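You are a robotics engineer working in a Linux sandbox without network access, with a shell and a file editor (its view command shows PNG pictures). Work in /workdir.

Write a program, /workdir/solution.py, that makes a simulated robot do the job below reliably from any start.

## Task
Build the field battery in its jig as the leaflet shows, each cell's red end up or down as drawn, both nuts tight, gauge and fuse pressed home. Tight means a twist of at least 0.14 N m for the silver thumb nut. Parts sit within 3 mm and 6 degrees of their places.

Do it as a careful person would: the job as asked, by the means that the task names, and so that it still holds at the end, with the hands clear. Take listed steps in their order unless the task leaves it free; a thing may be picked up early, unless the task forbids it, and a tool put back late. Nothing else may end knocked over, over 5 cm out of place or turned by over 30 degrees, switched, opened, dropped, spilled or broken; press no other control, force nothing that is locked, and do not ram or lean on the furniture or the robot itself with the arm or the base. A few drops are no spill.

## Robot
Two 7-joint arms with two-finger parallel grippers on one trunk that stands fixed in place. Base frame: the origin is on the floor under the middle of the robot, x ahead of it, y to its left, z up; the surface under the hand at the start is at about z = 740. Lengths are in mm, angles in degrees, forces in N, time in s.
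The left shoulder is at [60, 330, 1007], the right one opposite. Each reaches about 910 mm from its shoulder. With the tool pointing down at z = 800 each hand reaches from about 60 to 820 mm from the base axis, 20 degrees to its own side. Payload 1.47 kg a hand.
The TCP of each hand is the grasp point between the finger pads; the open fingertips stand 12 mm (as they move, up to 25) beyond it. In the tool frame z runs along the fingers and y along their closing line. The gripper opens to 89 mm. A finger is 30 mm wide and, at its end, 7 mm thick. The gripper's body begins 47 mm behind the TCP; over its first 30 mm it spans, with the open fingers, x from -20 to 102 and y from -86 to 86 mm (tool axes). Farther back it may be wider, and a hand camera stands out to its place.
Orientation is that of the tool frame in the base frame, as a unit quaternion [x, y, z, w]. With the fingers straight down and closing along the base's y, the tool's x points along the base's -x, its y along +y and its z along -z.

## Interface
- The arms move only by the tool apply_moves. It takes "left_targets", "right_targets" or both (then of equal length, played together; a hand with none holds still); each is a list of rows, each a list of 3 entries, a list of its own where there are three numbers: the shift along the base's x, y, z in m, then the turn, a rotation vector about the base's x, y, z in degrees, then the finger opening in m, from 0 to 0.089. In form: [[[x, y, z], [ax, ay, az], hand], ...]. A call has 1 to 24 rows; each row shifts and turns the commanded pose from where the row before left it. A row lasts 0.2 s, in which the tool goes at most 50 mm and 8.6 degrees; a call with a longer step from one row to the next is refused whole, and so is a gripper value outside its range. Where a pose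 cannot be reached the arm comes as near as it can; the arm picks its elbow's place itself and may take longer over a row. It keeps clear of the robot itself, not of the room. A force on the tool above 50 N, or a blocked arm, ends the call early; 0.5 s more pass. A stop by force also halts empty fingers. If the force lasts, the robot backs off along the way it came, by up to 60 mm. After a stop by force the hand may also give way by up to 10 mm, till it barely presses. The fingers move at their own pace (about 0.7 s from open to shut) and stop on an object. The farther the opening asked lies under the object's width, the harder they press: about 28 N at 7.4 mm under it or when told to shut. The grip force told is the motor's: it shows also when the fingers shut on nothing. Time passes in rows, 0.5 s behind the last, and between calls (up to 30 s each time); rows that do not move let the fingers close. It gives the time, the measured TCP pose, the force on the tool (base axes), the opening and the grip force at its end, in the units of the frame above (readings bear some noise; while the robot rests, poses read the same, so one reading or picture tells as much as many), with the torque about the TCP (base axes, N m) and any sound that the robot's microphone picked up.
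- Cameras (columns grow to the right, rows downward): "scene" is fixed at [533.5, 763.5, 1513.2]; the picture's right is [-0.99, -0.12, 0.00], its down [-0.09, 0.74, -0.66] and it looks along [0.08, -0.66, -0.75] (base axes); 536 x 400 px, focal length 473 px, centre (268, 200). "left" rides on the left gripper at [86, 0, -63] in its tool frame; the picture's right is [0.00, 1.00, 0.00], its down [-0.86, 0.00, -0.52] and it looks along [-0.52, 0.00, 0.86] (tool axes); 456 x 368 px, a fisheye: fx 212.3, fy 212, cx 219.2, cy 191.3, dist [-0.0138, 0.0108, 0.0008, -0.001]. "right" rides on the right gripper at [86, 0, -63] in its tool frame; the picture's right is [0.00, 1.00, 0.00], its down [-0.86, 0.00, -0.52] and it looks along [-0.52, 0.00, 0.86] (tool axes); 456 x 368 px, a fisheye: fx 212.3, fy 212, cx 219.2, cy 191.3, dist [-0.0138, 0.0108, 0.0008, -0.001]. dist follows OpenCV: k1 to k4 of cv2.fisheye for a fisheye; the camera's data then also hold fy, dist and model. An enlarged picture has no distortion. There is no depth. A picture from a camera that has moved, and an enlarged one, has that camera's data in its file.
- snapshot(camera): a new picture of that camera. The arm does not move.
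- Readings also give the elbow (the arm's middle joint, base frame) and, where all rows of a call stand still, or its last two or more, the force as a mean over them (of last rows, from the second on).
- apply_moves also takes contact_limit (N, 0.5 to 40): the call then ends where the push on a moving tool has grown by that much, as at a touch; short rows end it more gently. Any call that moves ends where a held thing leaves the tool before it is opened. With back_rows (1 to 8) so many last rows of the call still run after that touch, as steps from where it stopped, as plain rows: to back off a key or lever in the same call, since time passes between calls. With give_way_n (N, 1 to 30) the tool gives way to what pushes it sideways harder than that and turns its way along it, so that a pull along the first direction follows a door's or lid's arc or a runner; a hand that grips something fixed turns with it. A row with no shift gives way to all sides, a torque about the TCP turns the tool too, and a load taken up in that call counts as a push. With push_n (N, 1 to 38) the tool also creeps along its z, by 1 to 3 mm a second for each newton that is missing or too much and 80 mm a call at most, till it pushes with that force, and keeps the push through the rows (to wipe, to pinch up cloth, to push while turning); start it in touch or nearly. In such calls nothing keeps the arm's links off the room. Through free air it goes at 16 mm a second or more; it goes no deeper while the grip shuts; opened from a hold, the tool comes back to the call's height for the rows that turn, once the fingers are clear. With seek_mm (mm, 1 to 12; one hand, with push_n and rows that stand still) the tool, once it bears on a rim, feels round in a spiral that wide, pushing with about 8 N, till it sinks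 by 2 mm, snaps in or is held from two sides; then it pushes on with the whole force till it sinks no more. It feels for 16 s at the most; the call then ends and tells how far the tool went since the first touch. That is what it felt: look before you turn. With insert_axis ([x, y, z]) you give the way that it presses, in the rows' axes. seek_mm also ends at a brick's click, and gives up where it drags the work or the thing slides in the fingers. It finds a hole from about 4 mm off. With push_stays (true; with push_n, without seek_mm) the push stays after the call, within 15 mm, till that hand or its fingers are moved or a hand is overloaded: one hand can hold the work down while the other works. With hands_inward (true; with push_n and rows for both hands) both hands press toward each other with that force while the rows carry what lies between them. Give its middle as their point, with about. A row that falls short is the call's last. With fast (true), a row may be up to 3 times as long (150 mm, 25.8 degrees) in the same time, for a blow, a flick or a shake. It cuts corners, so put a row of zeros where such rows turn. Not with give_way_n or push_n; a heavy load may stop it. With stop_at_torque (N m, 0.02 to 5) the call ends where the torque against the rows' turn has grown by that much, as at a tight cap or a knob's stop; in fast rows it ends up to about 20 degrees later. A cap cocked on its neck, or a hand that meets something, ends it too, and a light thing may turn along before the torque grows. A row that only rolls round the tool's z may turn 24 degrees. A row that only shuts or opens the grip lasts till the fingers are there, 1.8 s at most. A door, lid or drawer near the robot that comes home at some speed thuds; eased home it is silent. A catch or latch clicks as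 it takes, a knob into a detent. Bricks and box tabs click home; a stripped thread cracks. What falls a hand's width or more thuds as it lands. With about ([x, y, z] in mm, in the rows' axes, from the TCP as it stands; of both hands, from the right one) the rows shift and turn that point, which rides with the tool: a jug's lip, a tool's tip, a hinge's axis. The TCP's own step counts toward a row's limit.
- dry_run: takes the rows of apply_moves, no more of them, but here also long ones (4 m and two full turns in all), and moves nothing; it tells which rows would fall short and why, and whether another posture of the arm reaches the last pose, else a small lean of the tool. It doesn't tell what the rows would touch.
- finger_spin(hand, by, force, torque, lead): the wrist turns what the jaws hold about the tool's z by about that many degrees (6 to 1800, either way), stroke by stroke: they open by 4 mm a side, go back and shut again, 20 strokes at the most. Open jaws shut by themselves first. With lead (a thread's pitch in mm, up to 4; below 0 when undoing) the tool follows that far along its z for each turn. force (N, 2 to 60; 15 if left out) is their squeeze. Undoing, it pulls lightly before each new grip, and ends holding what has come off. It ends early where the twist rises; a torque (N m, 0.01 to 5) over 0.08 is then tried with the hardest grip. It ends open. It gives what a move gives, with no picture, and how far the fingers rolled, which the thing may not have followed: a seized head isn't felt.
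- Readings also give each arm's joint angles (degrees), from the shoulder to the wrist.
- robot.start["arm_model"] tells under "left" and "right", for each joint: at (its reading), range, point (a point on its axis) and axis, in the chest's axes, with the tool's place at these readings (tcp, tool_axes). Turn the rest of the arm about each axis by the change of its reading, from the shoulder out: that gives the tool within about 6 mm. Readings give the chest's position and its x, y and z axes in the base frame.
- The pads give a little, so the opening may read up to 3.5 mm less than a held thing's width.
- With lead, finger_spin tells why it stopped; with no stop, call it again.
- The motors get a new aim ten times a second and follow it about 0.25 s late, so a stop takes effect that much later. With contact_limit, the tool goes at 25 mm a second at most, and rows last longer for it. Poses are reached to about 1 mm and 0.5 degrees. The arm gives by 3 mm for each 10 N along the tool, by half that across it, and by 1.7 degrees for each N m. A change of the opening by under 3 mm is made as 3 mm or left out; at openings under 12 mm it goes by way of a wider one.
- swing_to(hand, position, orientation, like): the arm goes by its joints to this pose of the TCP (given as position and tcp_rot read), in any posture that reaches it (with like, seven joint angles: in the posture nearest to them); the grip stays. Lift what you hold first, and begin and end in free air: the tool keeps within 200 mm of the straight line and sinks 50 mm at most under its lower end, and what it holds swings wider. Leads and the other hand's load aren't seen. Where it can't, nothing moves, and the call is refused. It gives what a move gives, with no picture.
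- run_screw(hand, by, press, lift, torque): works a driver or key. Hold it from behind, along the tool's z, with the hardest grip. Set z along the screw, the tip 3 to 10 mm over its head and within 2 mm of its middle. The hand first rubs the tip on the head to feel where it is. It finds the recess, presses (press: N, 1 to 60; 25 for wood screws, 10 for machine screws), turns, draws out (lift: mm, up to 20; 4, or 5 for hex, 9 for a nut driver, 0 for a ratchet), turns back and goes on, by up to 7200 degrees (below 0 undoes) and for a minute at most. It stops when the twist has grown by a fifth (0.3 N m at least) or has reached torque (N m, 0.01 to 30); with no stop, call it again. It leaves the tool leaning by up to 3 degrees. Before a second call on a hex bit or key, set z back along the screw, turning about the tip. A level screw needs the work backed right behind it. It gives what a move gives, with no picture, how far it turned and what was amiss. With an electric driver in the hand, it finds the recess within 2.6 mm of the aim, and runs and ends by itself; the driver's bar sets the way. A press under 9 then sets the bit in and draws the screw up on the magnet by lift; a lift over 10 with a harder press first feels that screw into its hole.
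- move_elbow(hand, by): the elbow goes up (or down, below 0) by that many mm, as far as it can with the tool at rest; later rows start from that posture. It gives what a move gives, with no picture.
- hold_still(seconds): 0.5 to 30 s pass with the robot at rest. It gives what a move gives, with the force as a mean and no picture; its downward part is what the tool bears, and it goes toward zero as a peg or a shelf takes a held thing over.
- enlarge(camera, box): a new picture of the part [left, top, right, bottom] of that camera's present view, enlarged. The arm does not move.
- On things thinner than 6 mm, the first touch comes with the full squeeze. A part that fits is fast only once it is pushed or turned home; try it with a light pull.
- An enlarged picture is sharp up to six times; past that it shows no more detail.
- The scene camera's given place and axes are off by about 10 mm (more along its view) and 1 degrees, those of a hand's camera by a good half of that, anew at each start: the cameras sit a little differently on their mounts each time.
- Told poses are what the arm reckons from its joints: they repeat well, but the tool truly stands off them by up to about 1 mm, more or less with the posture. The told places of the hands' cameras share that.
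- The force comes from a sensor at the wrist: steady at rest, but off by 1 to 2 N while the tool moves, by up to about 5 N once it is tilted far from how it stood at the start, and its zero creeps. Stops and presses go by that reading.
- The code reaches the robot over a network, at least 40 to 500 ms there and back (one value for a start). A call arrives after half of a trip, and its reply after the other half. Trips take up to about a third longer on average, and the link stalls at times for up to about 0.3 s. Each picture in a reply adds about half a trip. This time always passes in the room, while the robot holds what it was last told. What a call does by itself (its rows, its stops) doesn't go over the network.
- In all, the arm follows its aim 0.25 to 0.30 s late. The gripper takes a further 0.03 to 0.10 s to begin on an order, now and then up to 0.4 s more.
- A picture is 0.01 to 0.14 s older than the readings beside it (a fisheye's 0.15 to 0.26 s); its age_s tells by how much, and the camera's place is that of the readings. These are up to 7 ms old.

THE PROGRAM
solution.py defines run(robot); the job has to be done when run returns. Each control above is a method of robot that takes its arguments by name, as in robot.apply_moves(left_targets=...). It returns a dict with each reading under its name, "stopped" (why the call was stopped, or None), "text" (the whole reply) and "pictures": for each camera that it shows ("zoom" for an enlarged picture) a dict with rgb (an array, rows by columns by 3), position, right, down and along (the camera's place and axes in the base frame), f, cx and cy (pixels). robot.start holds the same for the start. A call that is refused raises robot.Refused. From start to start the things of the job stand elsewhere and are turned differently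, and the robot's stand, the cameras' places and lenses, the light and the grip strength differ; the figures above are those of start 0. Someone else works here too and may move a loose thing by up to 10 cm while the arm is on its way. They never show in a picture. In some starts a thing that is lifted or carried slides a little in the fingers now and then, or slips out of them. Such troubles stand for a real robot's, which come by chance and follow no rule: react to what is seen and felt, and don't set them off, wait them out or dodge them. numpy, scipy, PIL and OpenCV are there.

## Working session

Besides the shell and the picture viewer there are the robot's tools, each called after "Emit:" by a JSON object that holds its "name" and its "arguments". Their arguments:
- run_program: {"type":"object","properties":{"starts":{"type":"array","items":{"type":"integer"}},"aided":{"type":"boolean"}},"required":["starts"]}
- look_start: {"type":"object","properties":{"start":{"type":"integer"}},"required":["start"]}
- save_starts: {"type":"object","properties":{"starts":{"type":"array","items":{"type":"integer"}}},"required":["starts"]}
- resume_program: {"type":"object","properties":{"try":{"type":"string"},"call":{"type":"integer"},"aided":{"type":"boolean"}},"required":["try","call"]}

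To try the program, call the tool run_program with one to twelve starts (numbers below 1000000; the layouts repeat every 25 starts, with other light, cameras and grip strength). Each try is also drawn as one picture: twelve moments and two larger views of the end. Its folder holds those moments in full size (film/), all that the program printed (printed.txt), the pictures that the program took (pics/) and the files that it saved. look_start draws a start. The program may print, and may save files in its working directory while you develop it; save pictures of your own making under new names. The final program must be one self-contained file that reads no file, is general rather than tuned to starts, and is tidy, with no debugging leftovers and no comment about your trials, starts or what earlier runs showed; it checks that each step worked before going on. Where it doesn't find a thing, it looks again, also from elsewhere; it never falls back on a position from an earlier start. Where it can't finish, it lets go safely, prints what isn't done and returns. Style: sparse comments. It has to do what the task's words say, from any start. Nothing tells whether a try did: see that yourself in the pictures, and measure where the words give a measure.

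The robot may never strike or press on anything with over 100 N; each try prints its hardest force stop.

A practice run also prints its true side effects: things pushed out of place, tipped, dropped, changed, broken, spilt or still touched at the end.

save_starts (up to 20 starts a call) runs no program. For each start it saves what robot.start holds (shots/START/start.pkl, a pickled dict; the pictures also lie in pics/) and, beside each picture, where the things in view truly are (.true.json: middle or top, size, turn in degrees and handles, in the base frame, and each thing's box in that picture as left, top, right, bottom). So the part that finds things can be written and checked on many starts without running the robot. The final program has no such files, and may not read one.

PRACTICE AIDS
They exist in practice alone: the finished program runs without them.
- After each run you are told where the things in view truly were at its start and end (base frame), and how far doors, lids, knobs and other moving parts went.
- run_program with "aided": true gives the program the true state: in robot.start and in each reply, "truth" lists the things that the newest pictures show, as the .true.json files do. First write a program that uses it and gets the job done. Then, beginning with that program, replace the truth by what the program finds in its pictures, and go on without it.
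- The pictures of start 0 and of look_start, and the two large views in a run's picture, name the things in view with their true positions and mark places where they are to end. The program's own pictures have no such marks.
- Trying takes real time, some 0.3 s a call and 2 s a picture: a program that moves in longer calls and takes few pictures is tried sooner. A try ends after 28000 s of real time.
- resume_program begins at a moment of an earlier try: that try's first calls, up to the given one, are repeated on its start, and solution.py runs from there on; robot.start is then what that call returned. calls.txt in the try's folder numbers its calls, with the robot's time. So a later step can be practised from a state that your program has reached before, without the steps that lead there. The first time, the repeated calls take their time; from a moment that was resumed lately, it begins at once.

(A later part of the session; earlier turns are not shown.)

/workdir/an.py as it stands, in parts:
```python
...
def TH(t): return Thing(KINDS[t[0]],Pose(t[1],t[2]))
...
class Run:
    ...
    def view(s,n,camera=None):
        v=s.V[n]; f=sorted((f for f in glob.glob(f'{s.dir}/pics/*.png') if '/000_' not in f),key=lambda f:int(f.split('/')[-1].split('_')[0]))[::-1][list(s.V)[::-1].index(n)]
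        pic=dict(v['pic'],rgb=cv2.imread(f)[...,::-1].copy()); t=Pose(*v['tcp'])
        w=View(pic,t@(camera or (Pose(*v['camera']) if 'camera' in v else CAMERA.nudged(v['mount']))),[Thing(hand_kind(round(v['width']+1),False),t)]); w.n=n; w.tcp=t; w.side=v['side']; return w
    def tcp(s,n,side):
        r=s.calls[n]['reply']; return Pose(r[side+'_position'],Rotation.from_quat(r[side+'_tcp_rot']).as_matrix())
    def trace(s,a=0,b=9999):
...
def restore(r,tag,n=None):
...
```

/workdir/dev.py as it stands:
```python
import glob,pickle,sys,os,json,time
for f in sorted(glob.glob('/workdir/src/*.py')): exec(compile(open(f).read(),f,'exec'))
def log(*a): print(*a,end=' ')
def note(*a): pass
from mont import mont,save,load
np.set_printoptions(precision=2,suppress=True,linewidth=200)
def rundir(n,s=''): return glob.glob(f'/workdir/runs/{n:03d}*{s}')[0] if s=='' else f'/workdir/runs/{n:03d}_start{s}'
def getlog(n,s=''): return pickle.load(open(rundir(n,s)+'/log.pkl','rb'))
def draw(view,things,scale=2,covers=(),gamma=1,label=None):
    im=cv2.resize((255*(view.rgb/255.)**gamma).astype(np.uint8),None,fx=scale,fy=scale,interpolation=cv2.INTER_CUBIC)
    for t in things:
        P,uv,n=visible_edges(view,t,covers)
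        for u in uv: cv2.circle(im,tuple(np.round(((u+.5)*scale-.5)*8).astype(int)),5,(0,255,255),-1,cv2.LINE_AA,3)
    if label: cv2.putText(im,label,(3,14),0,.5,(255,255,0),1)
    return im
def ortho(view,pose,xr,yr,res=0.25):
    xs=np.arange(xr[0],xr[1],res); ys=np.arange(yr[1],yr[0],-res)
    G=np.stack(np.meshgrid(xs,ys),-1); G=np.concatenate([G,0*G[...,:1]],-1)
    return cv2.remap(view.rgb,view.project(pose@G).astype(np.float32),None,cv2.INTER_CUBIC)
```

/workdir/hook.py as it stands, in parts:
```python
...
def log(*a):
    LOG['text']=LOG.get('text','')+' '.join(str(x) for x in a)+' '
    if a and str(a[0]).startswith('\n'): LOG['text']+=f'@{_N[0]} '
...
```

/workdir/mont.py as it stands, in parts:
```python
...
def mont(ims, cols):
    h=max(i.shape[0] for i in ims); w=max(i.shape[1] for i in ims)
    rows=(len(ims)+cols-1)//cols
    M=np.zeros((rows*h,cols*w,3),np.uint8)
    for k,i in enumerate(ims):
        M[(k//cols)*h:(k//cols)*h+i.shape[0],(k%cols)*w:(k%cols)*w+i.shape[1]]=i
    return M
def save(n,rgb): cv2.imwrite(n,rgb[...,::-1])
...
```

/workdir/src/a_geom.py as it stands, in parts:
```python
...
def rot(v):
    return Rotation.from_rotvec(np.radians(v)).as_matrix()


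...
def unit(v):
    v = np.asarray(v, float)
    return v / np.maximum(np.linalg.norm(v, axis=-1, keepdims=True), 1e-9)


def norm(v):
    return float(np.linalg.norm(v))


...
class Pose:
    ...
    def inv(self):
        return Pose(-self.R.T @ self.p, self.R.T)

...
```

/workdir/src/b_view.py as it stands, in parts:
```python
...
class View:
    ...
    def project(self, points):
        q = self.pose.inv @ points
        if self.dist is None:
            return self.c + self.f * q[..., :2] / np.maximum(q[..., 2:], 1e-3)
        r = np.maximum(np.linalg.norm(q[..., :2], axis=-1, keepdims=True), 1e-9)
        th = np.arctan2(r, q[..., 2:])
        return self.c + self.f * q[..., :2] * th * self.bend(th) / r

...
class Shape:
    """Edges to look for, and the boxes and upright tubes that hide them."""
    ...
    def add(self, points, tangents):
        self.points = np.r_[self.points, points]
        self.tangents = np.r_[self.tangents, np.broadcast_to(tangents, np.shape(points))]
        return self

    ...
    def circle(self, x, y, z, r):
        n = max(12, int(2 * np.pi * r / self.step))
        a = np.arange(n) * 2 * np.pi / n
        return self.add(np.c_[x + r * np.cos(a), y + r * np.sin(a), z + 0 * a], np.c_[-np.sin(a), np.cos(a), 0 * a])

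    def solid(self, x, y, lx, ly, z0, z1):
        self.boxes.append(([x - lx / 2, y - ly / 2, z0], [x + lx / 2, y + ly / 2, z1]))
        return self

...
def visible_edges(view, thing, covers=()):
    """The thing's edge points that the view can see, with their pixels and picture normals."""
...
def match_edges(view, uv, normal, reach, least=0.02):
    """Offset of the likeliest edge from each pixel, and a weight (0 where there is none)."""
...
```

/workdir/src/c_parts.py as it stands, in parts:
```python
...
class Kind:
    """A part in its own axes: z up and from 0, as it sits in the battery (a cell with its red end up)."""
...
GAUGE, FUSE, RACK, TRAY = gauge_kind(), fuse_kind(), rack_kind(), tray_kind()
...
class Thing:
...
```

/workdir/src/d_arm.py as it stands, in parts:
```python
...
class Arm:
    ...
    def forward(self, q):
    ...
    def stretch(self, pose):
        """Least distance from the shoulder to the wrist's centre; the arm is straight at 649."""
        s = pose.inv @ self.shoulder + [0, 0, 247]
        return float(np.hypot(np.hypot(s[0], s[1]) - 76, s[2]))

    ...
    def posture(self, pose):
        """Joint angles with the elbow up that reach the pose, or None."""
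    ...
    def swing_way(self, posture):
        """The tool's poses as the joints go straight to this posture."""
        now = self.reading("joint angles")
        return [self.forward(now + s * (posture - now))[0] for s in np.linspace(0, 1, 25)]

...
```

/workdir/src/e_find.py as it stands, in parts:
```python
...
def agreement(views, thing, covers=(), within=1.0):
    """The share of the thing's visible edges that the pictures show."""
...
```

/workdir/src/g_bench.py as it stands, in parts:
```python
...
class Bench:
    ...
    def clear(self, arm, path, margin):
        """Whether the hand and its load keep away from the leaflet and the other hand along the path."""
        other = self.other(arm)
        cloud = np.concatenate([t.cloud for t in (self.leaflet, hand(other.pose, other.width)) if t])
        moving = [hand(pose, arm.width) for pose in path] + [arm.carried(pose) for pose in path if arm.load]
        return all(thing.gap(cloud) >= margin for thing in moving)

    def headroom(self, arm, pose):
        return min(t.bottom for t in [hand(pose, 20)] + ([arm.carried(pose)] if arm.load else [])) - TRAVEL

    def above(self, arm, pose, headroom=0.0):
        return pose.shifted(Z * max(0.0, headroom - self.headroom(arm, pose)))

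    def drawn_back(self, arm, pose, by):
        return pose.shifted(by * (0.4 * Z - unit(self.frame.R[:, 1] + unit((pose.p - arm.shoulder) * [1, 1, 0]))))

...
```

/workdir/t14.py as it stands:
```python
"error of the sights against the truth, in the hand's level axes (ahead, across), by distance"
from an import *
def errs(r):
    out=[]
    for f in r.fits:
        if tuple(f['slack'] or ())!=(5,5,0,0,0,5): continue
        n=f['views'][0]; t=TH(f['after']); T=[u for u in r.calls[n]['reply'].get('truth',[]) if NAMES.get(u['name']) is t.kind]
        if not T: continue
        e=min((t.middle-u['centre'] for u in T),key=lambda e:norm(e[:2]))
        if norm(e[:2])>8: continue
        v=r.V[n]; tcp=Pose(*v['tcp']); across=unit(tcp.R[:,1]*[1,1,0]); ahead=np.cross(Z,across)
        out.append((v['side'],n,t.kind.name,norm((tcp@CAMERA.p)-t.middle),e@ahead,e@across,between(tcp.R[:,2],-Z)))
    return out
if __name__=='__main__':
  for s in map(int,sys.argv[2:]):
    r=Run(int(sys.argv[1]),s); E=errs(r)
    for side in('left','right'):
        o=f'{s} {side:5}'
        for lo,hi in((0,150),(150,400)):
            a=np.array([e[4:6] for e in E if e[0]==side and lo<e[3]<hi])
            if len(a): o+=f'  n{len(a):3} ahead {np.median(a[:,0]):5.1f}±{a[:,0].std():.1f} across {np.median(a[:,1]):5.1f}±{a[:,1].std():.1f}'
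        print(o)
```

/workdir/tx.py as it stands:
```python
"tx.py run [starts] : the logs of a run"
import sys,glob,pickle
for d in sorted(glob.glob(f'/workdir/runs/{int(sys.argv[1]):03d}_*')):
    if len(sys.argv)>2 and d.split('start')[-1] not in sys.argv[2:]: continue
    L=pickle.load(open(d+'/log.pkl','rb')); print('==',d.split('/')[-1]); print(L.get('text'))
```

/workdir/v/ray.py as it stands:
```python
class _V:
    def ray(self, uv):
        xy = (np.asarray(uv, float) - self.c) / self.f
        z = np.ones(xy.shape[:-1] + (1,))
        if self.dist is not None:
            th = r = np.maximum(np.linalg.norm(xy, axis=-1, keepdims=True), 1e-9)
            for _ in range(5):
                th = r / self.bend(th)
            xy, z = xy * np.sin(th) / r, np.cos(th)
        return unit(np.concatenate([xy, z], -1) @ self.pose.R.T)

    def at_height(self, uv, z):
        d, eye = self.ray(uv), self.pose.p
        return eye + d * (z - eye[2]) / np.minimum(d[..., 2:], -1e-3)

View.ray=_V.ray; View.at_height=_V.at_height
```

```bash
cd /workdir; python tx.py 27 | cut -c1-420; cat > t27.py <<'EOF'
"swings, stops and the postures"
from an import *
for s in map(int,sys.argv[2:]):
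    r=Run(int(sys.argv[1]),s); o=[]; t0=0
    for n,c in r.calls.items():
        R=c.get('reply',{}); A=c['args']
        if 'refused' in c: o.append(f"{n} REFUSED {c['refused'][:160]}")
        elif c['name']=='swing_to':
            q=np.array(R[A['hand']+'_joint angles']); d=abs(q-A['like']).max()
            if d>8 or R['stopped']: o.append(f"{n} swing off {d:.0f} {q.round()} {np.round(A['like'])} {R['stopped']}")
        elif R.get('stopped') and not any(k in A for k in('contact_limit','stop_at_torque','push_n')): o.append(f"{n} {R['stopped'][:120]}")
        for side in('left','right'):
            if side+'_elbow' in R and (side+'_targets' in A) and (R[side+'_elbow'][2]<1080 or abs(np.array(R[side+'_joint angles'])[[0,2,4,6]]).max()>168) and n>t0+12: t0=n; o.append(f"{n} {side} {np.round(R[side+'_joint angles'])} el{R[side+'_elbow'][2]:.0f}")
    print(s,sum(c['name']=='swing_to' for c in r.calls.values()),'swings',*o,sep='\n   ' if o else ' ')
EOF
python t27.py 27 26 30 31 45 48; python t14.py 27 26 30 31 45 48
```

```text
== 027_start26
cal 0.91 [3.4, 1.5, 2.9] [0.0, 0.2, -0.0] cal 0.97 [0.1, 2.4, -0.5] [0.1, -0.1, -0.1] jig 0.36 0.99 [585.9, 414.0, 740.0] [0.0, 0.0, -57.7] rac1.67 tra2.05 fra1.80 lid1.32 blu2.42 gau2.04 fus2.35 cel1.94 cel1.90 cel1.86 cel1.61 cel1.58 cel1.49 cel1.41 cel1.34 bla1.87 nut2.21 nut2.18 
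search @50 fra1.49 lid1.83 blu2.46 red2.13 gau2.08 fus2.40 cel1.89 cel1.77 cel1.68 cel1.65 cel1.65 cel1.51 cel1.47 cel1.46 bla2.17 nut2.32 nut2.10 
pick cell left 1.3 tilt 0 @74 s0.97/0.5 r0.27 s0.94/0.5 s0.86/0.5 s0.85/0.4 m0.99 a0.96 m0.97 a0.88 in -3.6 end 0.3 truth 99 
pick cell right 2.4 tilt 30 @101 s0.91/0.4 r0.23 s0.77/0.4 s0.75/0.4 s0.79/0.5 m0.93 h0.97 h0.96 h0.85 m1.04 a0.96 m1.12 a0.96 in -3.8 end 1.5 truth 147 
DETOUR @149 
pick fuse left 5.8 tilt 30 @149 s0.81/1.0 r0.15 s0.85/0.8 s0.85/0.9 s0.74/1.0 put down m1.02 end -0.3 
pick fuse left 2.8 tilt 0 @169 s0.75/0.9 r0.24 s0.09/0.3 
GAVE UP the fuse is not where it was @173 
== 027_start30
cal 0.98 [2.8, -2.4, -13.8] [-0.1, -0.6, 0.1] cal 0.98 [-0.6, -4.2, -7.0] [-0.3, 0.4, -0.6] jig 0.34 0.99 [707.0, -21.5, 740.0] [-0.0, -0.0, -102.5] rac1.61 tra2.18 fra1.81 lid2.13 blu2.31 red2.30 gau2.09 fus2.36 cel1.95 cel1.91 cel1.85 cel1.78 cel1.74 cel1.57 cel1.56 cel1.46 bla2.31 nut2.21 nut2.12 
pick cell right 2.9 tilt 30 @56 s0.97/0.5 r0.24 s0.95/0.7 s0.86/0.6 s0.78/0.7 m0.98 a0.87 m1.00 a0.82 in -4.5 end -0.2 truth 82 
pick cell left 1.1 tilt 0 @84 s0.97/0.6 r0.36 s0.97/0.5 s0.93/0.3 s0.77/0.5 m0.94 h0.94 h0.95 h0.94 m0.99 a0.93 m1.02 a0.83 in -3.8 end 1.5 truth 131 
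pick fuse right 4.5 tilt 10 @133 s0.80/1.0 r0.10 s0.77/1.0 s0.77/1.0 s0.86/0.9 at [ 65.2  53.2 -31.6  91.7 -98.   43.2 149. ] [ 195.1 -103.8 1147. ] True put down m0.80 >0.99 SLID [-1.5 -0.1  1.4] [-0. 10.  0.] end 0.6 
== 027_start31
cal 0.96 [-3.1, 2.4, 0.2] [-0.3, -0.4, -0.3] cal 0.98 [-2.7, -2.4, 3.8] [-0.2, 0.1, 0.4] jig 0.39 0.99 [656.3, -121.1, 740.0] [-0.0, -0.0, -102.7] NOSWING rac1.46 tra2.23 fra1.86 lid1.79 blu2.39 red2.32 gau2.12 fus2.36 cel1.82 cel1.78 cel1.72 cel1.66 cel1.62 cel1.58 cel1.45 cel1.26 bla2.28 nut2.20 nut2.12 
pick cell right 2.1 tilt 10 @54 NOSWING s0.96/0.6 r0.39 s0.95/0.6 s0.94/0.6 s0.87/0.7 m1.05 a0.97 m1.06 a0.81 in -4.5 end 0.6 truth 80 
pick cell left 1.1 tilt 0 @82 s0.95/0.6 r0.39 s0.96/0.6 s0.90/0.4 s0.80/0.4 m1.03 NOSWING h0.95 h0.92 h0.87 m1.08 a0.98 m1.06 a0.92 in -3.9 end 0.8 truth 130 
pick fuse right 4.7 tilt 10 @132 s0.77/1.0 r0.12 s0.79/1.0 s0.76/0.8 s0.53/0.6 REFUSED REFUSED at [  41.    33.8   -3.6  117.4 -121.4   61.6  158.2] [ 218. -197. 1221.] True put down REFUSED REFUSED REFUSED REFUSED REFUSED REFUSED REFUSED REFUSED REFUSED NOSWING m0.75 >0.83 end -4.5 
== 027_start45
cal 0.97 [2.5, 6.5, 0.3] [0.1, -0.2, -0.0] cal 0.98 [-3.3, -0.2, -3.4] [0.1, -0.4, -0.2] jig 0.37 0.99 [705.8, -19.9, 740.0] [-0.0, -0.0, -102.5] rac1.66 tra2.20 fra1.86 lid1.72 blu2.42 red2.12 gau2.15 fus2.06 cel1.98 cel1.94 cel1.91 cel1.86 cel1.74 cel1.73 cel1.61 cel1.43 bla2.28 nut2.09 nut2.04 
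pick cell right 2.9 tilt 30 @56 s0.94/0.4 r0.35 s0.93/0.7 s0.73/0.8 s0.76/0.5 m1.02 a0.85 m1.07 a0.80 in -4.3 end 0.2 truth 82 
pick cell left 1.1 tilt 0 @84 s0.97/0.6 r0.37 s0.86/0.5 s0.78/0.4 s0.83/0.3 m0.86 h0.92 h0.95 h0.94 m0.98 a0.89 m1.01 a0.91 in -4.5 end 1.9 truth 131 
DETOUR @133 
pick fuse right 5.5 tilt 0 @133 s0.69/0.9 r0.03 s0.22/0.2 
GAVE UP the fuse is not where it was @137 
== 027_start48
cal 0.95 [2.0, 2.9, 1.8] [0.7, 0.5, -0.0] cal 0.97 [-5.4, -6.2, 1.1] [-0.5, -0.6, -0.2] jig 0.35 0.98 [707.2, -20.4, 740.0] [-0.0, -0.0, -102.6] rac1.67 tra2.21 fra1.83 lid1.59 blu2.38 red2.26 gau2.11 fus2.28 cel1.89 cel1.80 cel1.80 cel1.63 cel1.60 cel1.52 cel1.44 bla2.23 nut2.26 nut2.25 
search @56 fra1.65 lid1.80 blu2.42 red2.31 gau1.96 fus2.19 cel2.05 cel1.88 cel1.80 cel1.76 cel1.69 cel1.57 cel1.38 cel1.37 bla1.93 nut2.29 nut2.25 
pick cell right 2.9 tilt 30 @83 s0.88/0.6 r0.32 s0.90/0.6 s0.76/0.6 s0.78/0.8 m0.98 a0.86 m1.16 a0.81 in -3.8 end -0.2 truth 105 
pick cell left 1.1 tilt 0 @107 s0.97/0.6 r0.41 s0.96/0.5 s0.91/0.5 s0.83/0.5 m0.99 h0.64 h0.79 h0.91 m1.01 a0.83 m1.00 a0.85 in -3.6 end 0.9 truth 153 
DETOUR @155 
pick fuse right 7.3 tilt 60 @155 s0.91/1.0 r0.23 s0.63/1.0 s0.67/1.0 s0.62/0.7 put down m0.93 end 0.0 
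pick fuse left 2.8 tilt 0 @175 s0.83/1.0 r0.14 s0.74/1.0 s0.74/1.0 s0.74/0.7 at [ 83.  103.3 -71.6 106.6  33.4 -42.4  71. ] [143.9  57.  923.9] False put down NOSWING m0.72 >0.96 SLID [-4.  -0.1  2.3] [ 0. -0. -0.] end -4.1 
26
   13
   swings
   75 left [-175.  -58.   93.  101. -119.  -78.  130.] el1159
30
   19
   swings
   22 right [ 175.  -46. -114.  101.   90.  -57. -116.] el1197
   104 swing off 11 [  13.   -3.    2.  144.  128.   63. -120.] [   2.   -3.   13.  144.  128.   64. -119.] None
31
   25
   swings
   58 right [  86.   55. -169.  134.    9.  101.  -36.] el1216
   71 right [ 100.   84. -108.   86.   91.  100.  -34.] el1053
   117 left [ -8.  72.  15.  36.  66. 118. -20.] el1046
   147 REFUSED swing_to was refused: it found no way there; nothing moved
   148 REFUSED swing_to was refused: it found no way there; nothing moved
   155 REFUSED swing_to was refused: it found no way there; nothing moved
   156 REFUSED swing_to was refused: it found no way there; nothing moved
   157 REFUSED swing_to was refused: it found no way there; nothing moved
   159 REFUSED swing_to was refused: it found no way there; nothing moved
   160 REFUSED swing_to was refused: it found no way there; nothing moved
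   161 REFUSED swing_to was refused: it found no way there; nothing moved
   163 REFUSED swing_to was refused: it found no way there; nothing moved
   164 REFUSED swing_to was refused: it found no way there; nothing moved
   165 REFUSED swing_to was refused: it found no way there; nothing moved
45
   17
   swings
   22 right [ 175.  -45. -114.  101.   90.  -56. -116.] el1198
48
   20
   swings
   22 right [ 175.  -45. -114.  102.   91.  -56. -115.] el1200
   126 swing off 14 [  17.   -3.   -2.  144.  127.   64. -120.] [   2.   -3.   12.  144.  127.   64. -119.] None
   158 right [ 40.  78. -43.  75.  31. -11.  25.] el1031
   194 swing off 97 [ 86.  94. -90. 116.   1. -43.  94.] [ 44.  45. -12. 108.  25. -62.  -3.] None
   195 left [ 86. 104. -87. 115.  11. -42.  95.] el934
26 left   n  5 ahead  -0.3±0.4 across   0.0±0.2  n  4 ahead  -0.1±0.5 across  -0.0±0.4
26 right  n  2 ahead  -0.2±0.1 across   0.1±0.1  n  2 ahead   0.0±0.0 across   0.0±0.1
30 left   n  2 ahead  -0.8±0.1 across   0.5±0.1  n  2 ahead  -1.2±0.1 across   0.1±0.2
30 right  n  5 ahead   0.7±0.6 across   0.9±0.4  n  3 ahead  -0.3±0.4 across   0.7±0.2
31 left   n  2 ahead  -0.3±0.0 across  -0.2±0.1  n  2 ahead   0.1±0.0 across  -0.2±0.1
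31 right  n  5 ahead   0.3±0.7 across   0.1±0.3  n  3 ahead  -0.7±0.6 across   0.1±0.1
45 left   n  2 ahead  -1.2±0.0 across  -0.3±0.1  n  2 ahead  -0.6±0.3 across  -0.3±0.1
45 right  n  2 ahead  -0.5±0.0 across  -0.9±0.1  n  3 ahead  -0.5±0.5 across  -1.0±0.2
48 left   n  5 ahead   0.2±0.5 across  -0.5±0.3  n  3 ahead  -0.5±0.2 across  -0.6±0.2
48 right  n  5 ahead  -0.3±0.2 across   0.2±0.3  n  3 ahead  -0.2±0.3 across  -0.0±0.3
```

```bash
cd /workdir && ls runs/027_start48/film runs/027_start48/pics | head -30; python - <<'E'
from an import *
r=Run(27,48); r.trace(188,211)
r=Run(27,31); r.trace(144,156)
E
```

```text
runs/027_start48/film:
00_0s.png
01_16s.png
02_34s.png
03_52s.png
04_68s.png
05_108s.png
06_140s.png
07_192s.png
08_232s.png
09_275s.png
10_326s.png
11_378s.png

runs/027_start48/pics:
000_left.json
000_left.png
000_right.json
000_right.png
000_scene.json
000_scene.png
004_zoom.json
004_zoom.png
005_zoom.json
005_zoom.png
006_zoom.json
006_zoom.png
010_zoom.json
010_zoom.png
011_zoom.json
188 apply l 1 d=0.0,0.0,0.0 w=0 g=7  > 578.4,132.2,766.0 F=0.3,0.1,0.2 M=-0.02,0.05,0.00 w=18.7 g=28.2 
189 apply l 2 d=0.0,0.0,0.0 w=0 g=7  > 578.4,132.2,766.0 F=0.4,0.0,0.1 M=0.00,0.05,0.00 w=18.7 g=28.2 
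190 enlarge
191 apply l 3 d=0.0,0.0,20.0 w=0 g=7  > 578.4,132.4,785.7 F=0.1,0.1,0.1 M=-0.01,0.00,0.00 w=18.7 g=27.7 
192 apply l 6 d=-0.0,0.1,108.1 w=0 g=7  > 578.2,132.6,894.2 F=0.0,0.0,0.1 M=-0.01,-0.01,0.01 w=18.7 g=27.6 
193 apply l 2 d=-0.2,0.1,60.0 w=0 g=7  > 577.9,132.3,953.8 F=0.4,0.1,-0.1 M=-0.02,0.06,-0.01 w=18.7 g=27.9 
194 swing l 0 d=0.0,0.0,0.0 w=0 g=0  > 692.9,19.6,986.4 F=0.9,-0.5,0.5 M=0.04,0.08,0.03 w=18.7 g=27.9 
195 apply l 4 d=-0.2,0.5,-60.3 w=0 g=7  > 692.7,20.9,925.8 F=0.8,-0.4,0.3 M=0.03,0.06,0.02 w=18.7 g=27.8 
196 apply l 16 d=-0.0,-0.2,-78.1 w=0 g=7  > 692.7,20.8,847.1 F=0.8,-0.4,0.3 M=0.02,0.04,0.03 w=18.7 g=27.9 
197 snapshot
  -- end
198 apply l 4 d=0.0,0.5,78.8 w=0 g=7  > 692.3,21.9,925.7 F=0.5,-0.4,-0.1 M=0.01,0.00,0.03 w=18.7 g=27.5 
199 apply l 2 d=-0.3,0.8,60.1 w=0 g=7  > 692.3,22.4,986.1 F=0.8,-0.3,0.4 M=0.02,0.05,0.01 w=18.7 g=28.1 
200 apply l 2 d=-66.1,23.0,28.1 w=0 g=7  > 626.2,45.6,1014.8 F=0.6,-0.4,0.6 M=0.03,0.08,0.04 w=18.7 g=28.0 
201 apply l 2 d=-75.5,26.3,31.9 w=0 g=7  > 550.7,71.5,1046.2 F=0.6,-0.3,0.3 M=0.02,0.05,0.02 w=18.7 g=28.0 
202 apply l 16 d=26.5,60.6,-152.3 w=91 g=7  > 576.9,132.2,893.7 F=0.4,0.2,0.1 M=-0.04,0.05,0.00 w=18.7 g=27.7 
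203 enlarge
204 apply l 6 d=4.0,-0.0,-104.6 w=0 g=7  > 581.0,131.5,789.6 F=0.5,0.2,0.2 M=-0.04,0.05,0.00 w=18.7 g=28.0 
205 apply l 5 d=0.0,0.0,-12.3 w=0 g=7 {'contact_limit': 5} > 581.3,132.0,777.2 F=0.3,0.5,0.1 M=-0.07,0.04,0.00 w=18.7 g=27.8 
206 apply l 7 d=0.0,0.0,-6.9 w=0 g=7 {'contact_limit': 3} > 581.2,132.5,770.2 F=0.4,0.1,0.0 M=-0.03,0.07,0.00 w=18.7 g=28.2 
207 apply l 1 d=0.0,0.0,0.0 w=0 g=36  > 581.2,132.6,770.3 F=0.6,0.2,0.0 M=-0.03,0.10,0.00 w=35.9 g=0.1 
208 apply l 7 d=0.0,0.5,122.8 w=0 g=36  > 581.4,132.8,892.7 F=0.4,0.3,-0.2 M=-0.04,0.06,-0.01 w=35.9 g=0.2 
209 apply l 2 d=0.1,0.1,60.0 w=0 g=36  > 581.5,134.2,952.4 F=0.7,0.1,0.2 M=-0.01,0.09,-0.01 w=35.9 g=0.1 
210 swing l 0 d=0.0,0.0,0.0 w=0 g=0  > 250.3,600.3,1050.0 F=0.3,0.2,0.1 M=-0.03,0.02,0.00 w=35.9 g=0.1 
211 apply l 3 d=-0.3,-0.3,0.0 w=0 g=36  > 249.4,599.7,1050.0 F=0.3,0.3,-0.1 M=-0.06,0.04,0.01 w=35.9 g=0.1 
144 apply r 3 d=0.0,0.0,20.0 w=0 g=7  > 375.4,-117.1,788.4 F=0.4,0.5,-0.1 M=-0.07,0.05,-0.01 w=18.9 g=28.1 
145 apply r 6 d=-0.2,-0.0,107.9 w=0 g=7  > 375.8,-117.4,896.3 F=0.6,0.4,-0.4 M=-0.06,0.08,-0.02 w=18.9 g=28.0 
146 apply r 2 d=0.3,-0.2,60.0 w=0 g=7  > 375.8,-117.8,956.1 F=0.7,0.5,-0.1 M=-0.07,0.10,-0.02 w=18.9 g=27.5 
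147 swing_to REFUSED swing_to was refused: it found no way there; nothing moved
148 swing_to REFUSED swing_to was refused: it found no way there; nothing moved
149 swing r 0 d=0.0,0.0,0.0 w=0 g=0  > 490.1,-94.6,1032.2 F=0.2,0.1,-0.3 M=0.01,-0.04,-0.03 w=18.9 g=27.9 
150 apply r 7 d=149.6,13.8,-120.1 w=0 g=7  > 639.9,-81.2,911.9 F=0.1,-0.2,0.3 M=0.03,0.04,0.00 w=18.9 g=27.9 
151 apply r 13 d=-0.1,0.1,-64.0 w=0 g=7  > 640.3,-80.7,848.5 F=0.0,0.0,0.0 M=0.01,0.00,-0.02 w=18.9 g=28.0 
152 snapshot
  -- end
153 apply r 4 d=0.5,0.0,64.4 w=0 g=7  > 640.5,-80.7,912.4 F=0.4,-0.2,-0.3 M=0.02,-0.03,0.00 w=18.9 g=27.8 
154 apply r 2 d=0.2,0.0,60.3 w=0 g=7  > 640.1,-81.0,972.6 F=0.4,-0.2,-0.3 M=0.01,-0.04,-0.01 w=18.9 g=28.1 
155 swing_to REFUSED swing_to was refused: it found no way there; nothing moved
156 swing_to REFUSED swing_to was refused: it found no way there; nothing moved
```

View /workdir/runs/027_start48/film.png

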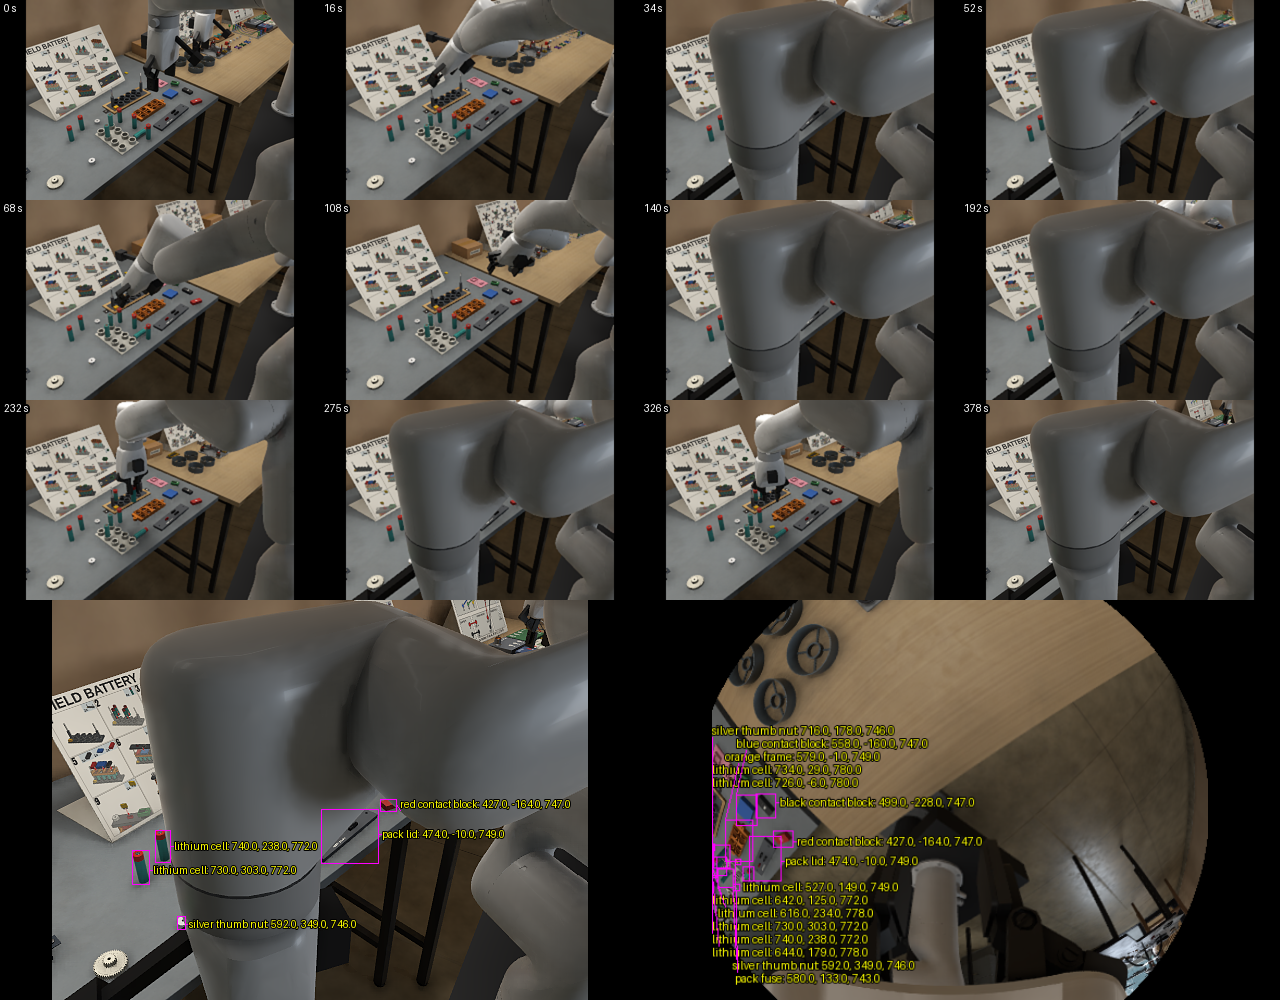

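```bash
cd /workdir && cat > t28.py <<'EOF'
from an import *
for s in (26,30,31,45,48):
    r=Run(27,s); b=restore(r,'survey'); last=r.log['start']; o=[]
    for n,c in r.calls.items():
        if c['name']=='swing_to' and n>14:
            A=c['args']; a=b.arms[A['hand']=='left']; q=np.array(last[A['hand']+'_joint angles']); L=np.array(A['like'])
            W=np.array([a.forward(q+t*(L-q))[0].p for t in np.linspace(0,1,40)]); d=W[-1]-W[0]; t=np.clip((W-W[0])@d/(d@d),0,1)
            dev=np.linalg.norm(W-W[0]-t[:,None]*d,axis=1).max(); sink=min(W[0,2],W[-1,2])-W[:,2].min()
            R=c.get('reply'); off=R and abs(np.array(R[A['hand']+'_joint angles'])-L).max()
            if not R or off>20 or dev>130 or sink>25: o.append(f"{n} dev{dev:.0f} sink{sink:.0f} {'REF' if not R else round(off)} {R and round(R['t']-last['t'],1)} {q.round()} {L.round()}")
        if 'left_position' in c.get('reply',{}): last=c['reply']
    print(s,*o[:7],sep='\n  ')
ims=[]
for s in (30,48,31):
    r=Run(27,s); F=[f for f in r.fits if f['after'][0]=='fuse' and tuple(f['slack'])==(4,4,.2,.2,.2,4)][-2:]
    ims+=[draw(r.view(f['views'][0]),[TH(f['after'])],1,gamma=.7,label=f"{s} {f['views'][0]}") for f in F]
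save('v/z.png',mont([cv2.resize(i,(400,400)) for i in ims],3))
EOF
python t28.py
```

```text
26
  77 dev453 sink0 8 4.5 [-175.  -53.   91.   95. -125.  -82.  134.] [-48.  -2.  -0. 122.  -0.  60.  -0.]
  105 dev347 sink0 0 4.0 [-55. -29.   0. 131.  -0.  78.  -5.] [ 68.  37.   3.  78.   3.  35. -10.]
  120 dev56 sink44 1 2.5 [66. 35.  6. 75.  1. 40. -8.] [  2.  27.  22. 102.  89.  63. -25.]
  136 dev139 sink0 0 2.4 [  1.  48.  16.  75.  79.  71. -17.] [-55. -29.  -0. 131.   0.  79.  -5.]
  138 dev53 sink40 3 2.9 [ -16.   15.   11.  128.  108.   73. -100.] [-11.  13.  -0.  98.  -0.  70. -54.]
30
  26 dev640 sink0 0 5.4 [ 175.  -67.  -93.   90.   76.  -81. -127.] [ 57.  30. -16.  86. -29.  55.  13.]
  38 dev137 sink0 0 3.9 [ 55.  16. -26. 107. -41.  49.  23.] [-55. -29.  -0. 131.   0.  79.  -5.]
  40 dev138 sink0 1 3.0 [-55. -29.   0. 131.   0.  78.  -5.] [ 33. -20.   3. 147.  -8.  22.   6.]
  58 dev166 sink0 0 3.0 [ 21.  17.   1. 110. -70.  32.  50.] [-55. -29.   0. 131.   0.  79.  -5.]
  60 dev261 sink0 0 4.1 [-55. -29.   0. 130.   0.  79.  -5.] [56. 26. -3. 95. -4. 29.  9.]
  86 dev198 sink0 0 2.8 [ 22.  40.   6.  72.  11.  40. -29.] [-55. -29.  -0. 131.   0.  79.  -5.]
  88 dev131 sink0 1 3.4 [-55. -29.   0. 130.  -0.  79.  -5.] [19. 29.  0. 80. -0. 71.  7.]
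31
  55 dev173 sink0 0 27.3 [ 18.  17.  18. 109. -68.  42.  45.] [-55. -29.   0. 131.   0.  79.  -5.]
  84 dev210 sink0 0 3.8 [  55.   76. -101.   62.   92.  105.  -84.] [-55. -29.  -0. 131.  -0.  79.  -5.]
  101 dev75 sink40 1 2.5 [ 8. 13.  1. 97. -0. 70. -4.] [ -8.  20.  11. 110.  68. 109. -43.]
  147 dev71 sink5 REF None [ 27. -12.  10. 130.  -6.  68. -48.] [  49.   17.  -14.  120. -114.   52.  145.]
  148 dev75 sink5 REF None [ 27. -12.  10. 130.  -6.  68. -48.] [  48.    4.   -6.  132. -110.   58.  141.]
  155 dev33 sink5 REF None [  40.   17.   -3.  120. -116.   55.  144.] [ 41.  36.  -5.  70.  -8.  74. -94.]
  156 dev30 sink0 REF None [  40.   17.   -3.  120. -116.   55.  144.] [ 44.  21.  -3.  88.  -9.  71. -90.]
45
  26 dev641 sink0 1 5.4 [ 175.  -66.  -93.   90.   77.  -81. -128.] [ 57.  30. -16.  86. -29.  55.  13.]
  38 dev138 sink0 0 3.4 [ 55.  16. -26. 107. -41.  49.  23.] [-55. -29.   0. 131.   0.  79.  -5.]
  40 dev137 sink0 1 2.6 [-55. -30.   0. 131.  -0.  78.  -5.] [ 33. -21.   3. 148.  -8.  23.   6.]
  58 dev166 sink0 0 2.4 [ 22.  16.  -0. 110. -69.  32.  49.] [-55. -29.   0. 131.   0.  79.  -5.]
  86 dev198 sink0 0 2.5 [ 18.  41.  12.  72.   5.  40. -26.] [-55. -29.   0. 131.   0.  79.  -5.]
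48
  26 dev656 sink0 0 5.2 [ 175.  -71.  -90.   90.   72.  -85. -128.] [ 56.  30. -16.  87. -29.  55.  14.]
  38 dev138 sink0 0 3.2 [ 57.  17. -27. 107. -40.  49.  23.] [-55. -29.  -0. 131.   0.  79.  -5.]
  40 dev137 sink0 1 2.6 [-55. -30.   0. 131.   0.  78.  -5.] [ 33. -20.   3. 147.  -8.  23.   6.]
  73 dev163 sink0 0 2.9 [ 13.  10.  18. 120. -86.  41.  60.] [-55. -29.   0. 131.  -0.  79.  -5.]
  109 dev194 sink0 0 2.6 [  2.  46.  37.  71. -21.  42. -12.] [-55. -29.  -0. 131.   0.  79.  -5.]
  144 dev31 sink29 1 2.5 [-16.  32.  31.  99.  69.  66.  -6.] [ 13.  38.  12.  69.  15.  51. -49.]
  177 dev257 sink0 0 4.0 [ 34.  25.   7. 120.  -8. -26.   2.] [-55. -29.  -0. 131.   0.  79.  -5.]
```

View /workdir/v/z.png

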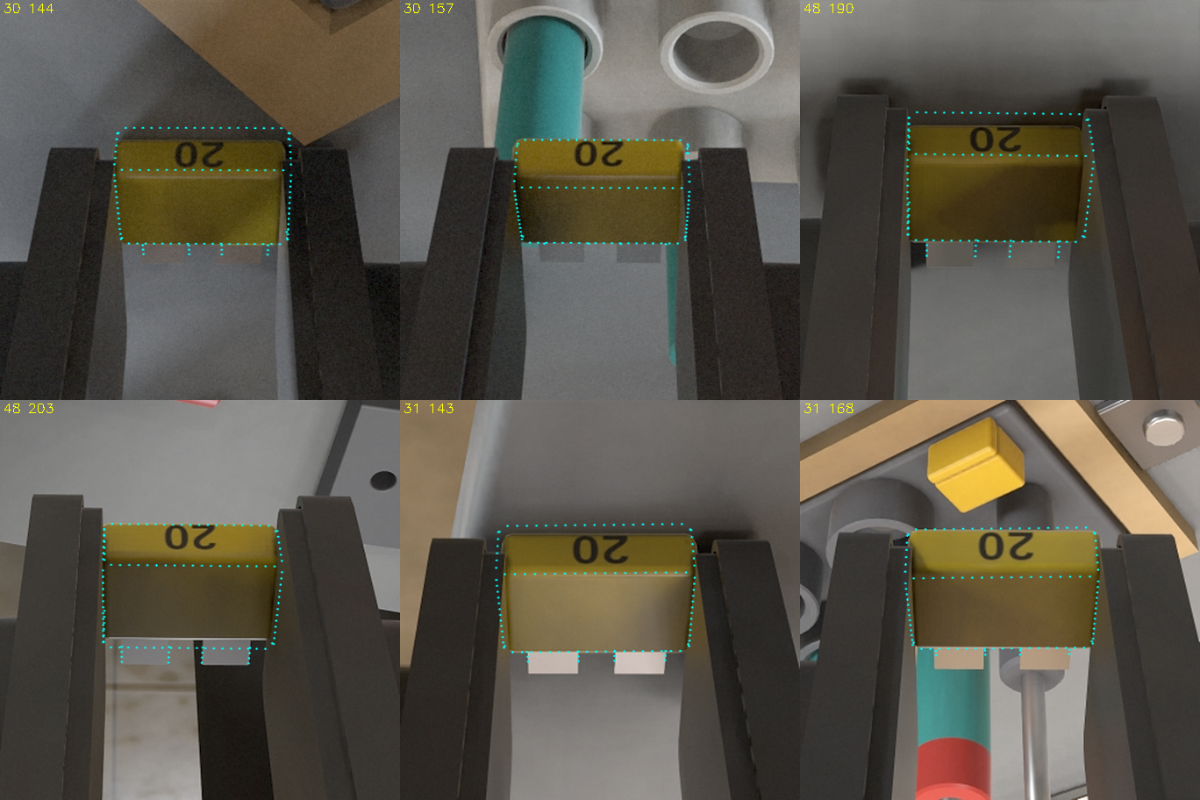

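```bash
cd /workdir && python t27.py 25 8 11 15 20 23 | cut -c1-170 | grep -v "^   [0-9]\{1,2\} " | head -50; cat > t29.py <<'EOF'
from an import *
ims=[]
for s in (30,31,48):
    r=Run(27,s); F=[f for f in r.fits if f['after'][0]=='fuse' and tuple(f['slack'])==(5,5,0,0,0,5)]
    for f in (F[:2] if s<40 else F[:2]):
        v=r.view(f['views'][0]); t=TH(f['after']); uv=v.project(t.cloud); c=uv.mean(0); h=int(np.ptp(uv,axis=0).max()*.62); k=400/(2*h)
        im=cv2.warpAffine((255*(v.rgb/255.)**.7).astype(np.uint8),np.array([[k,0,200-k*c[0]],[0,k,200-k*c[1]]]),(400,400),flags=cv2.INTER_CUBIC)
        for u in visible_edges(v,t)[1]: cv2.circle(im,tuple(np.round(((u-c)*k+200)*8).astype(int)),6,(0,255,255),-1,cv2.LINE_AA,3)
        ims.append(im)
save('v/z.png',mont(ims,3))
EOF
python t29.py
```

```text
8
   2
   swings
   225 right [-13.  73.  26.  39.  59. 105. -18.] el1049
   263 left [-53.  91.  86. 134.  -8. -21. -54.] el999
   276 left [-77.  91.  85. 149. -11. -12. -54.] el996
   620 left [-129.  -71.  119.   45.   45.   74.   44.] el1080
   663 left [-127.  -72.  116.   47.   49.   73.   43.] el1078
   705 left [-129.  -71.  117.   45.   47.   74.   44.] el1078
11
   6
   swings
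   252 right [ 131.  -74. -108.   86.   28.   65.  -33.] el1072
   290 left [-39.  86.  84.  83.   8.  61. -21.] el1024
   303 left [-43.  86.  84.  72.   7.  76. -20.] el1020
   354 right [ 176.  -60. -122.   59.  -56.   77.   57.] el1131
   451 right [ 169.  -57. -120.   73.  -60.   59.   35.] el1143
15
   2
   swings
   218 left [-54.  91.  86. 137.  -8. -23. -55.] el999
   231 left [-79.  91.  85. 152. -11. -14. -54.] el997
   247 left [-16.  72.  37.  53. -81.  21.  51.] el1056
   260 right [ 102. -109.  -95.  154.    2.  -20.  -80.] el906
   273 right [ 175.  -43. -134.   75.  -39.   68.   57.] el1196
   287 right [ 170.  -55. -127.   79.  -55.   63.   66.] el1147
   300 right [ 170.  -56. -127.   80.  -57.   62.   68.] el1142
   323 right [ 170.  -48. -124.   73.  -48.   73.   60.] el1179
   362 right [ 165.  -74. -110.   67.  -56.   62.  -34.] el1074
   406 right [ 173.  -54. -120.   79.  -78.   65.   80.] el1156
   473 right [ 168.  -72. -105.   60.  -57.   72.  -32.] el1087
   497 right [ 168.  -72. -105.   61.  -58.   72.  -32.] el1087
   546 right [ 168.  -71. -105.   60.  -57.   72.  -32.] el1087
   574 right [ 168.  -72. -105.   60.  -57.   72.  -32.] el1087
   588 right [ 168.  -72. -105.   61.  -58.   72.  -32.] el1087
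   625 right [ 168.  -72. -105.   60.  -57.   72.  -32.] el1087
   639 right [ 168.  -72. -105.   61.  -57.   72.  -32.] el1087
   653 right [ 168.  -71. -105.   60.  -57.   72.  -32.] el1087
   666 right [ 168.  -72. -105.   61.  -58.   71.  -32.] el1084
   723 right [ 168.  -71. -106.   61.  -57.   72.  -33.] el1088
   737 right [ 168.  -71. -106.   60.  -57.   72.  -32.] el1087
   759 right [ 168.  -71. -106.   60.  -57.   72.  -32.] el1088
   772 right [ 168.  -72. -105.   60.  -57.   71.  -32.] el1085
   800 right [ 168.  -72. -105.   60.  -57.   72.  -34.] el1086
   814 right [ 169.  -72. -106.   58.  -57.   73.  -35.] el1085
   828 right [ 168.  -72. -105.   60.  -57.   72.  -34.] el1087
   841 right [ 168.  -72. -105.   60.  -57.   71.  -34.] el1083
   854 right [ 168.  -72. -105.   60.  -57.   72.  -34.] el1086
   870 right [ 168.  -72. -105.   60.  -57.   72.  -34.] el1086
   883 right [ 169.  -72. -105.   59.  -57.   73.  -35.] el1085
```

View /workdir/v/z.png

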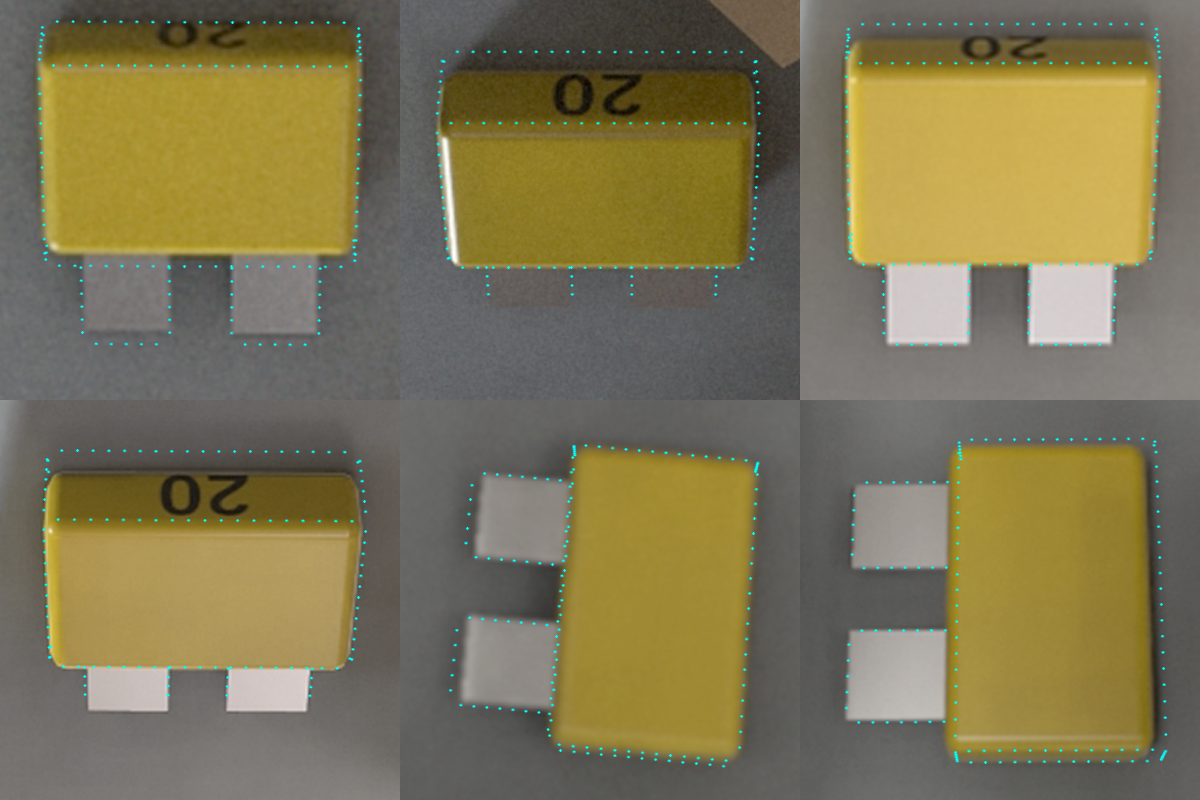

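```bash
cd /workdir && cat > t30.py <<'EOF'
from an import *
from scipy.optimize import least_squares
def fk(p):
    L,T,z0,z1,bx,bw=p; s=Shape(1.0)
    def ln(a,b,n=10): a,b=np.array(a,float),np.array(b,float); s.add(a+(b-a)*np.linspace(.12,.88,n)[:,None],unit(b-a))
    for i in(-1,1):
        for z in(z0,z1): ln([-L/2,i*T/2,z],[L/2,i*T/2,z],16); ln([i*L/2,-T/2,z],[i*L/2,T/2,z],4)
        for j in(-1,1): ln([i*L/2,j*T/2,z0],[i*L/2,j*T/2,z1]); ln([i*bx+j*bw/2,0,0],[i*bx+j*bw/2,0,6],6)
        ln([i*bx-bw/2,0,0],[i*bx+bw/2,0,0],5)
    s.solid(0,0,L,T,z0,z1); return Kind('f',s,(19,6,20),patch=((0,0,13.5),(19,6,13)))
S=[]
for s in (26,30,31,45,48):
    r=Run(27,s)
    for f in r.fits:
        if f['after'][0]=='fuse' and tuple(f['slack'])==(5,5,0,0,0,5):
            v=r.view(f['views'][0]); t=TH(f['after'])
            if agreement([v],t,(),2)>.5: S.append((v,t.pose))
x=np.r_[[18.7,5.5,7.1,19.4,4.7,5.5],np.zeros(3*len(S))]
def ps(x,i): p=S[i][1]; return Pose(p.p+[x[6+3*i],x[7+3*i],0],rot([0,0,x[8+3*i]])@p.R)
for reach in(9,7,6,5,4):
    K=fk(x[:6]); M=[]
    for i,(v,_) in enumerate(S):
        P,uv,n=visible_edges(v,Thing(K,ps(x,i))); o,w=match_edges(v,uv,n,reach); M.append((i,v,[np.argmin(np.linalg.norm(K.shape.points-a,axis=1)) for a in P],uv+n*o[:,None],n,w))
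    def f(x):
        K=fk(x[:6]); return np.concatenate([w*((v.project(ps(x,i)@K.shape.points[idx])-uv)*n).sum(1) for i,v,idx,uv,n,w in M]+[.1*x[6:]])
    s=least_squares(f,x,loss='soft_l1',max_nfev=6); x=s.x; print(x[:6],np.abs(s.fun).mean())
K=fk(x[:6]); print(np.array([agreement([v],Thing(K,ps(x,i)),(),2) for i,(v,_) in enumerate(S)])); print(np.array([agreement([v],Thing(FUSE,p),(),2) for v,p in S]))
# why no swing
r=Run(27,31); b=restore(r,'survey',57); r.trace(55,59); a=b.arms[0]; goal=r.tcp(58,'right')
for by in(0,70,150):
    e=b.drawn_back(a,b.above(a,goal,60),by); q=a.posture(e); W=a.swing_way(q); print(a.stretch(e),q,min(b.headroom(a,p) for p in W),b.clear(a,W,24))
print(b.frame.inv@b.leaflet.pose)
EOF
python t30.py
```

```text
[18.72  5.01  6.7  19.36  4.61  5.38] 1.1991466513681834
[18.76  4.66  6.52 19.33  4.6   5.39] 0.9777028452788774
[18.8   4.42  6.49 19.35  4.6   5.39] 0.8757141493062485
[18.81  4.36  6.49 19.38  4.6   5.39] 0.8066303314540904
[18.83  4.32  6.48 19.38  4.6   5.4 ] 0.7258287261588955
[0.93 0.95 0.93 0.82 0.85 0.9  0.87 0.86 0.79 0.95 0.8  0.85 0.79 0.63 0.96 0.92 0.9  0.74 0.95 0.84 0.83 0.81]
[0.81 0.85 0.85 0.74 0.75 0.8  0.77 0.78 0.86 0.77 0.79 0.76 0.53 0.68 0.91 0.63 0.67 0.62 0.83 0.74 0.74 0.74]
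  -- survey
55 swing l 0 d=0.0,0.0,0.0 w=0 g=0  > 249.9,599.7,1050.2 F=0.4,0.1,0.3 M=-0.02,0.04,0.00 w=88.8 g=0.1 
56 apply l 3 d=0.1,0.3,-0.2 w=0 g=89  > 250.1,600.2,1049.9 F=0.4,0.2,0.2 M=-0.04,0.06,0.00 w=88.8 g=0.0 
57 apply r 2 d=-58.7,39.0,27.6 w=0 g=34  > 190.9,-560.6,1077.4 F=0.2,0.2,-0.4 M=-0.02,0.04,0.00 w=34.0 g=0.1 
58 apply r 2 d=-66.4,44.4,32.0 w=0 g=34  > 124.9,-515.8,1109.4 F=-0.1,0.4,0.0 M=-0.03,-0.02,0.01 w=34.0 g=0.1 
59 apply r 23 d=334.2,673.7,-214.2 w=98 g=34  > 459.0,158.0,895.3 F=0.1,0.1,-0.1 M=0.00,0.00,0.00 w=34.0 g=0.0 
369.48811572929424 [-70.78 -53.62  -0.01 134.1   -0.01  99.36 -20.86] -14.216692088556783 True
382.6533284623521 [-84.88 -61.3   -0.02 131.22   0.02 109.93 -34.96] -1.8688540286343596 True
410.03169613056036 [-118.87  -64.02   -0.05  125.05    0.09  118.86  -68.92] 20.642272991048685 True
[10.0, 135.0, 0.0] [-30.0, 0.0, 0.0]
```

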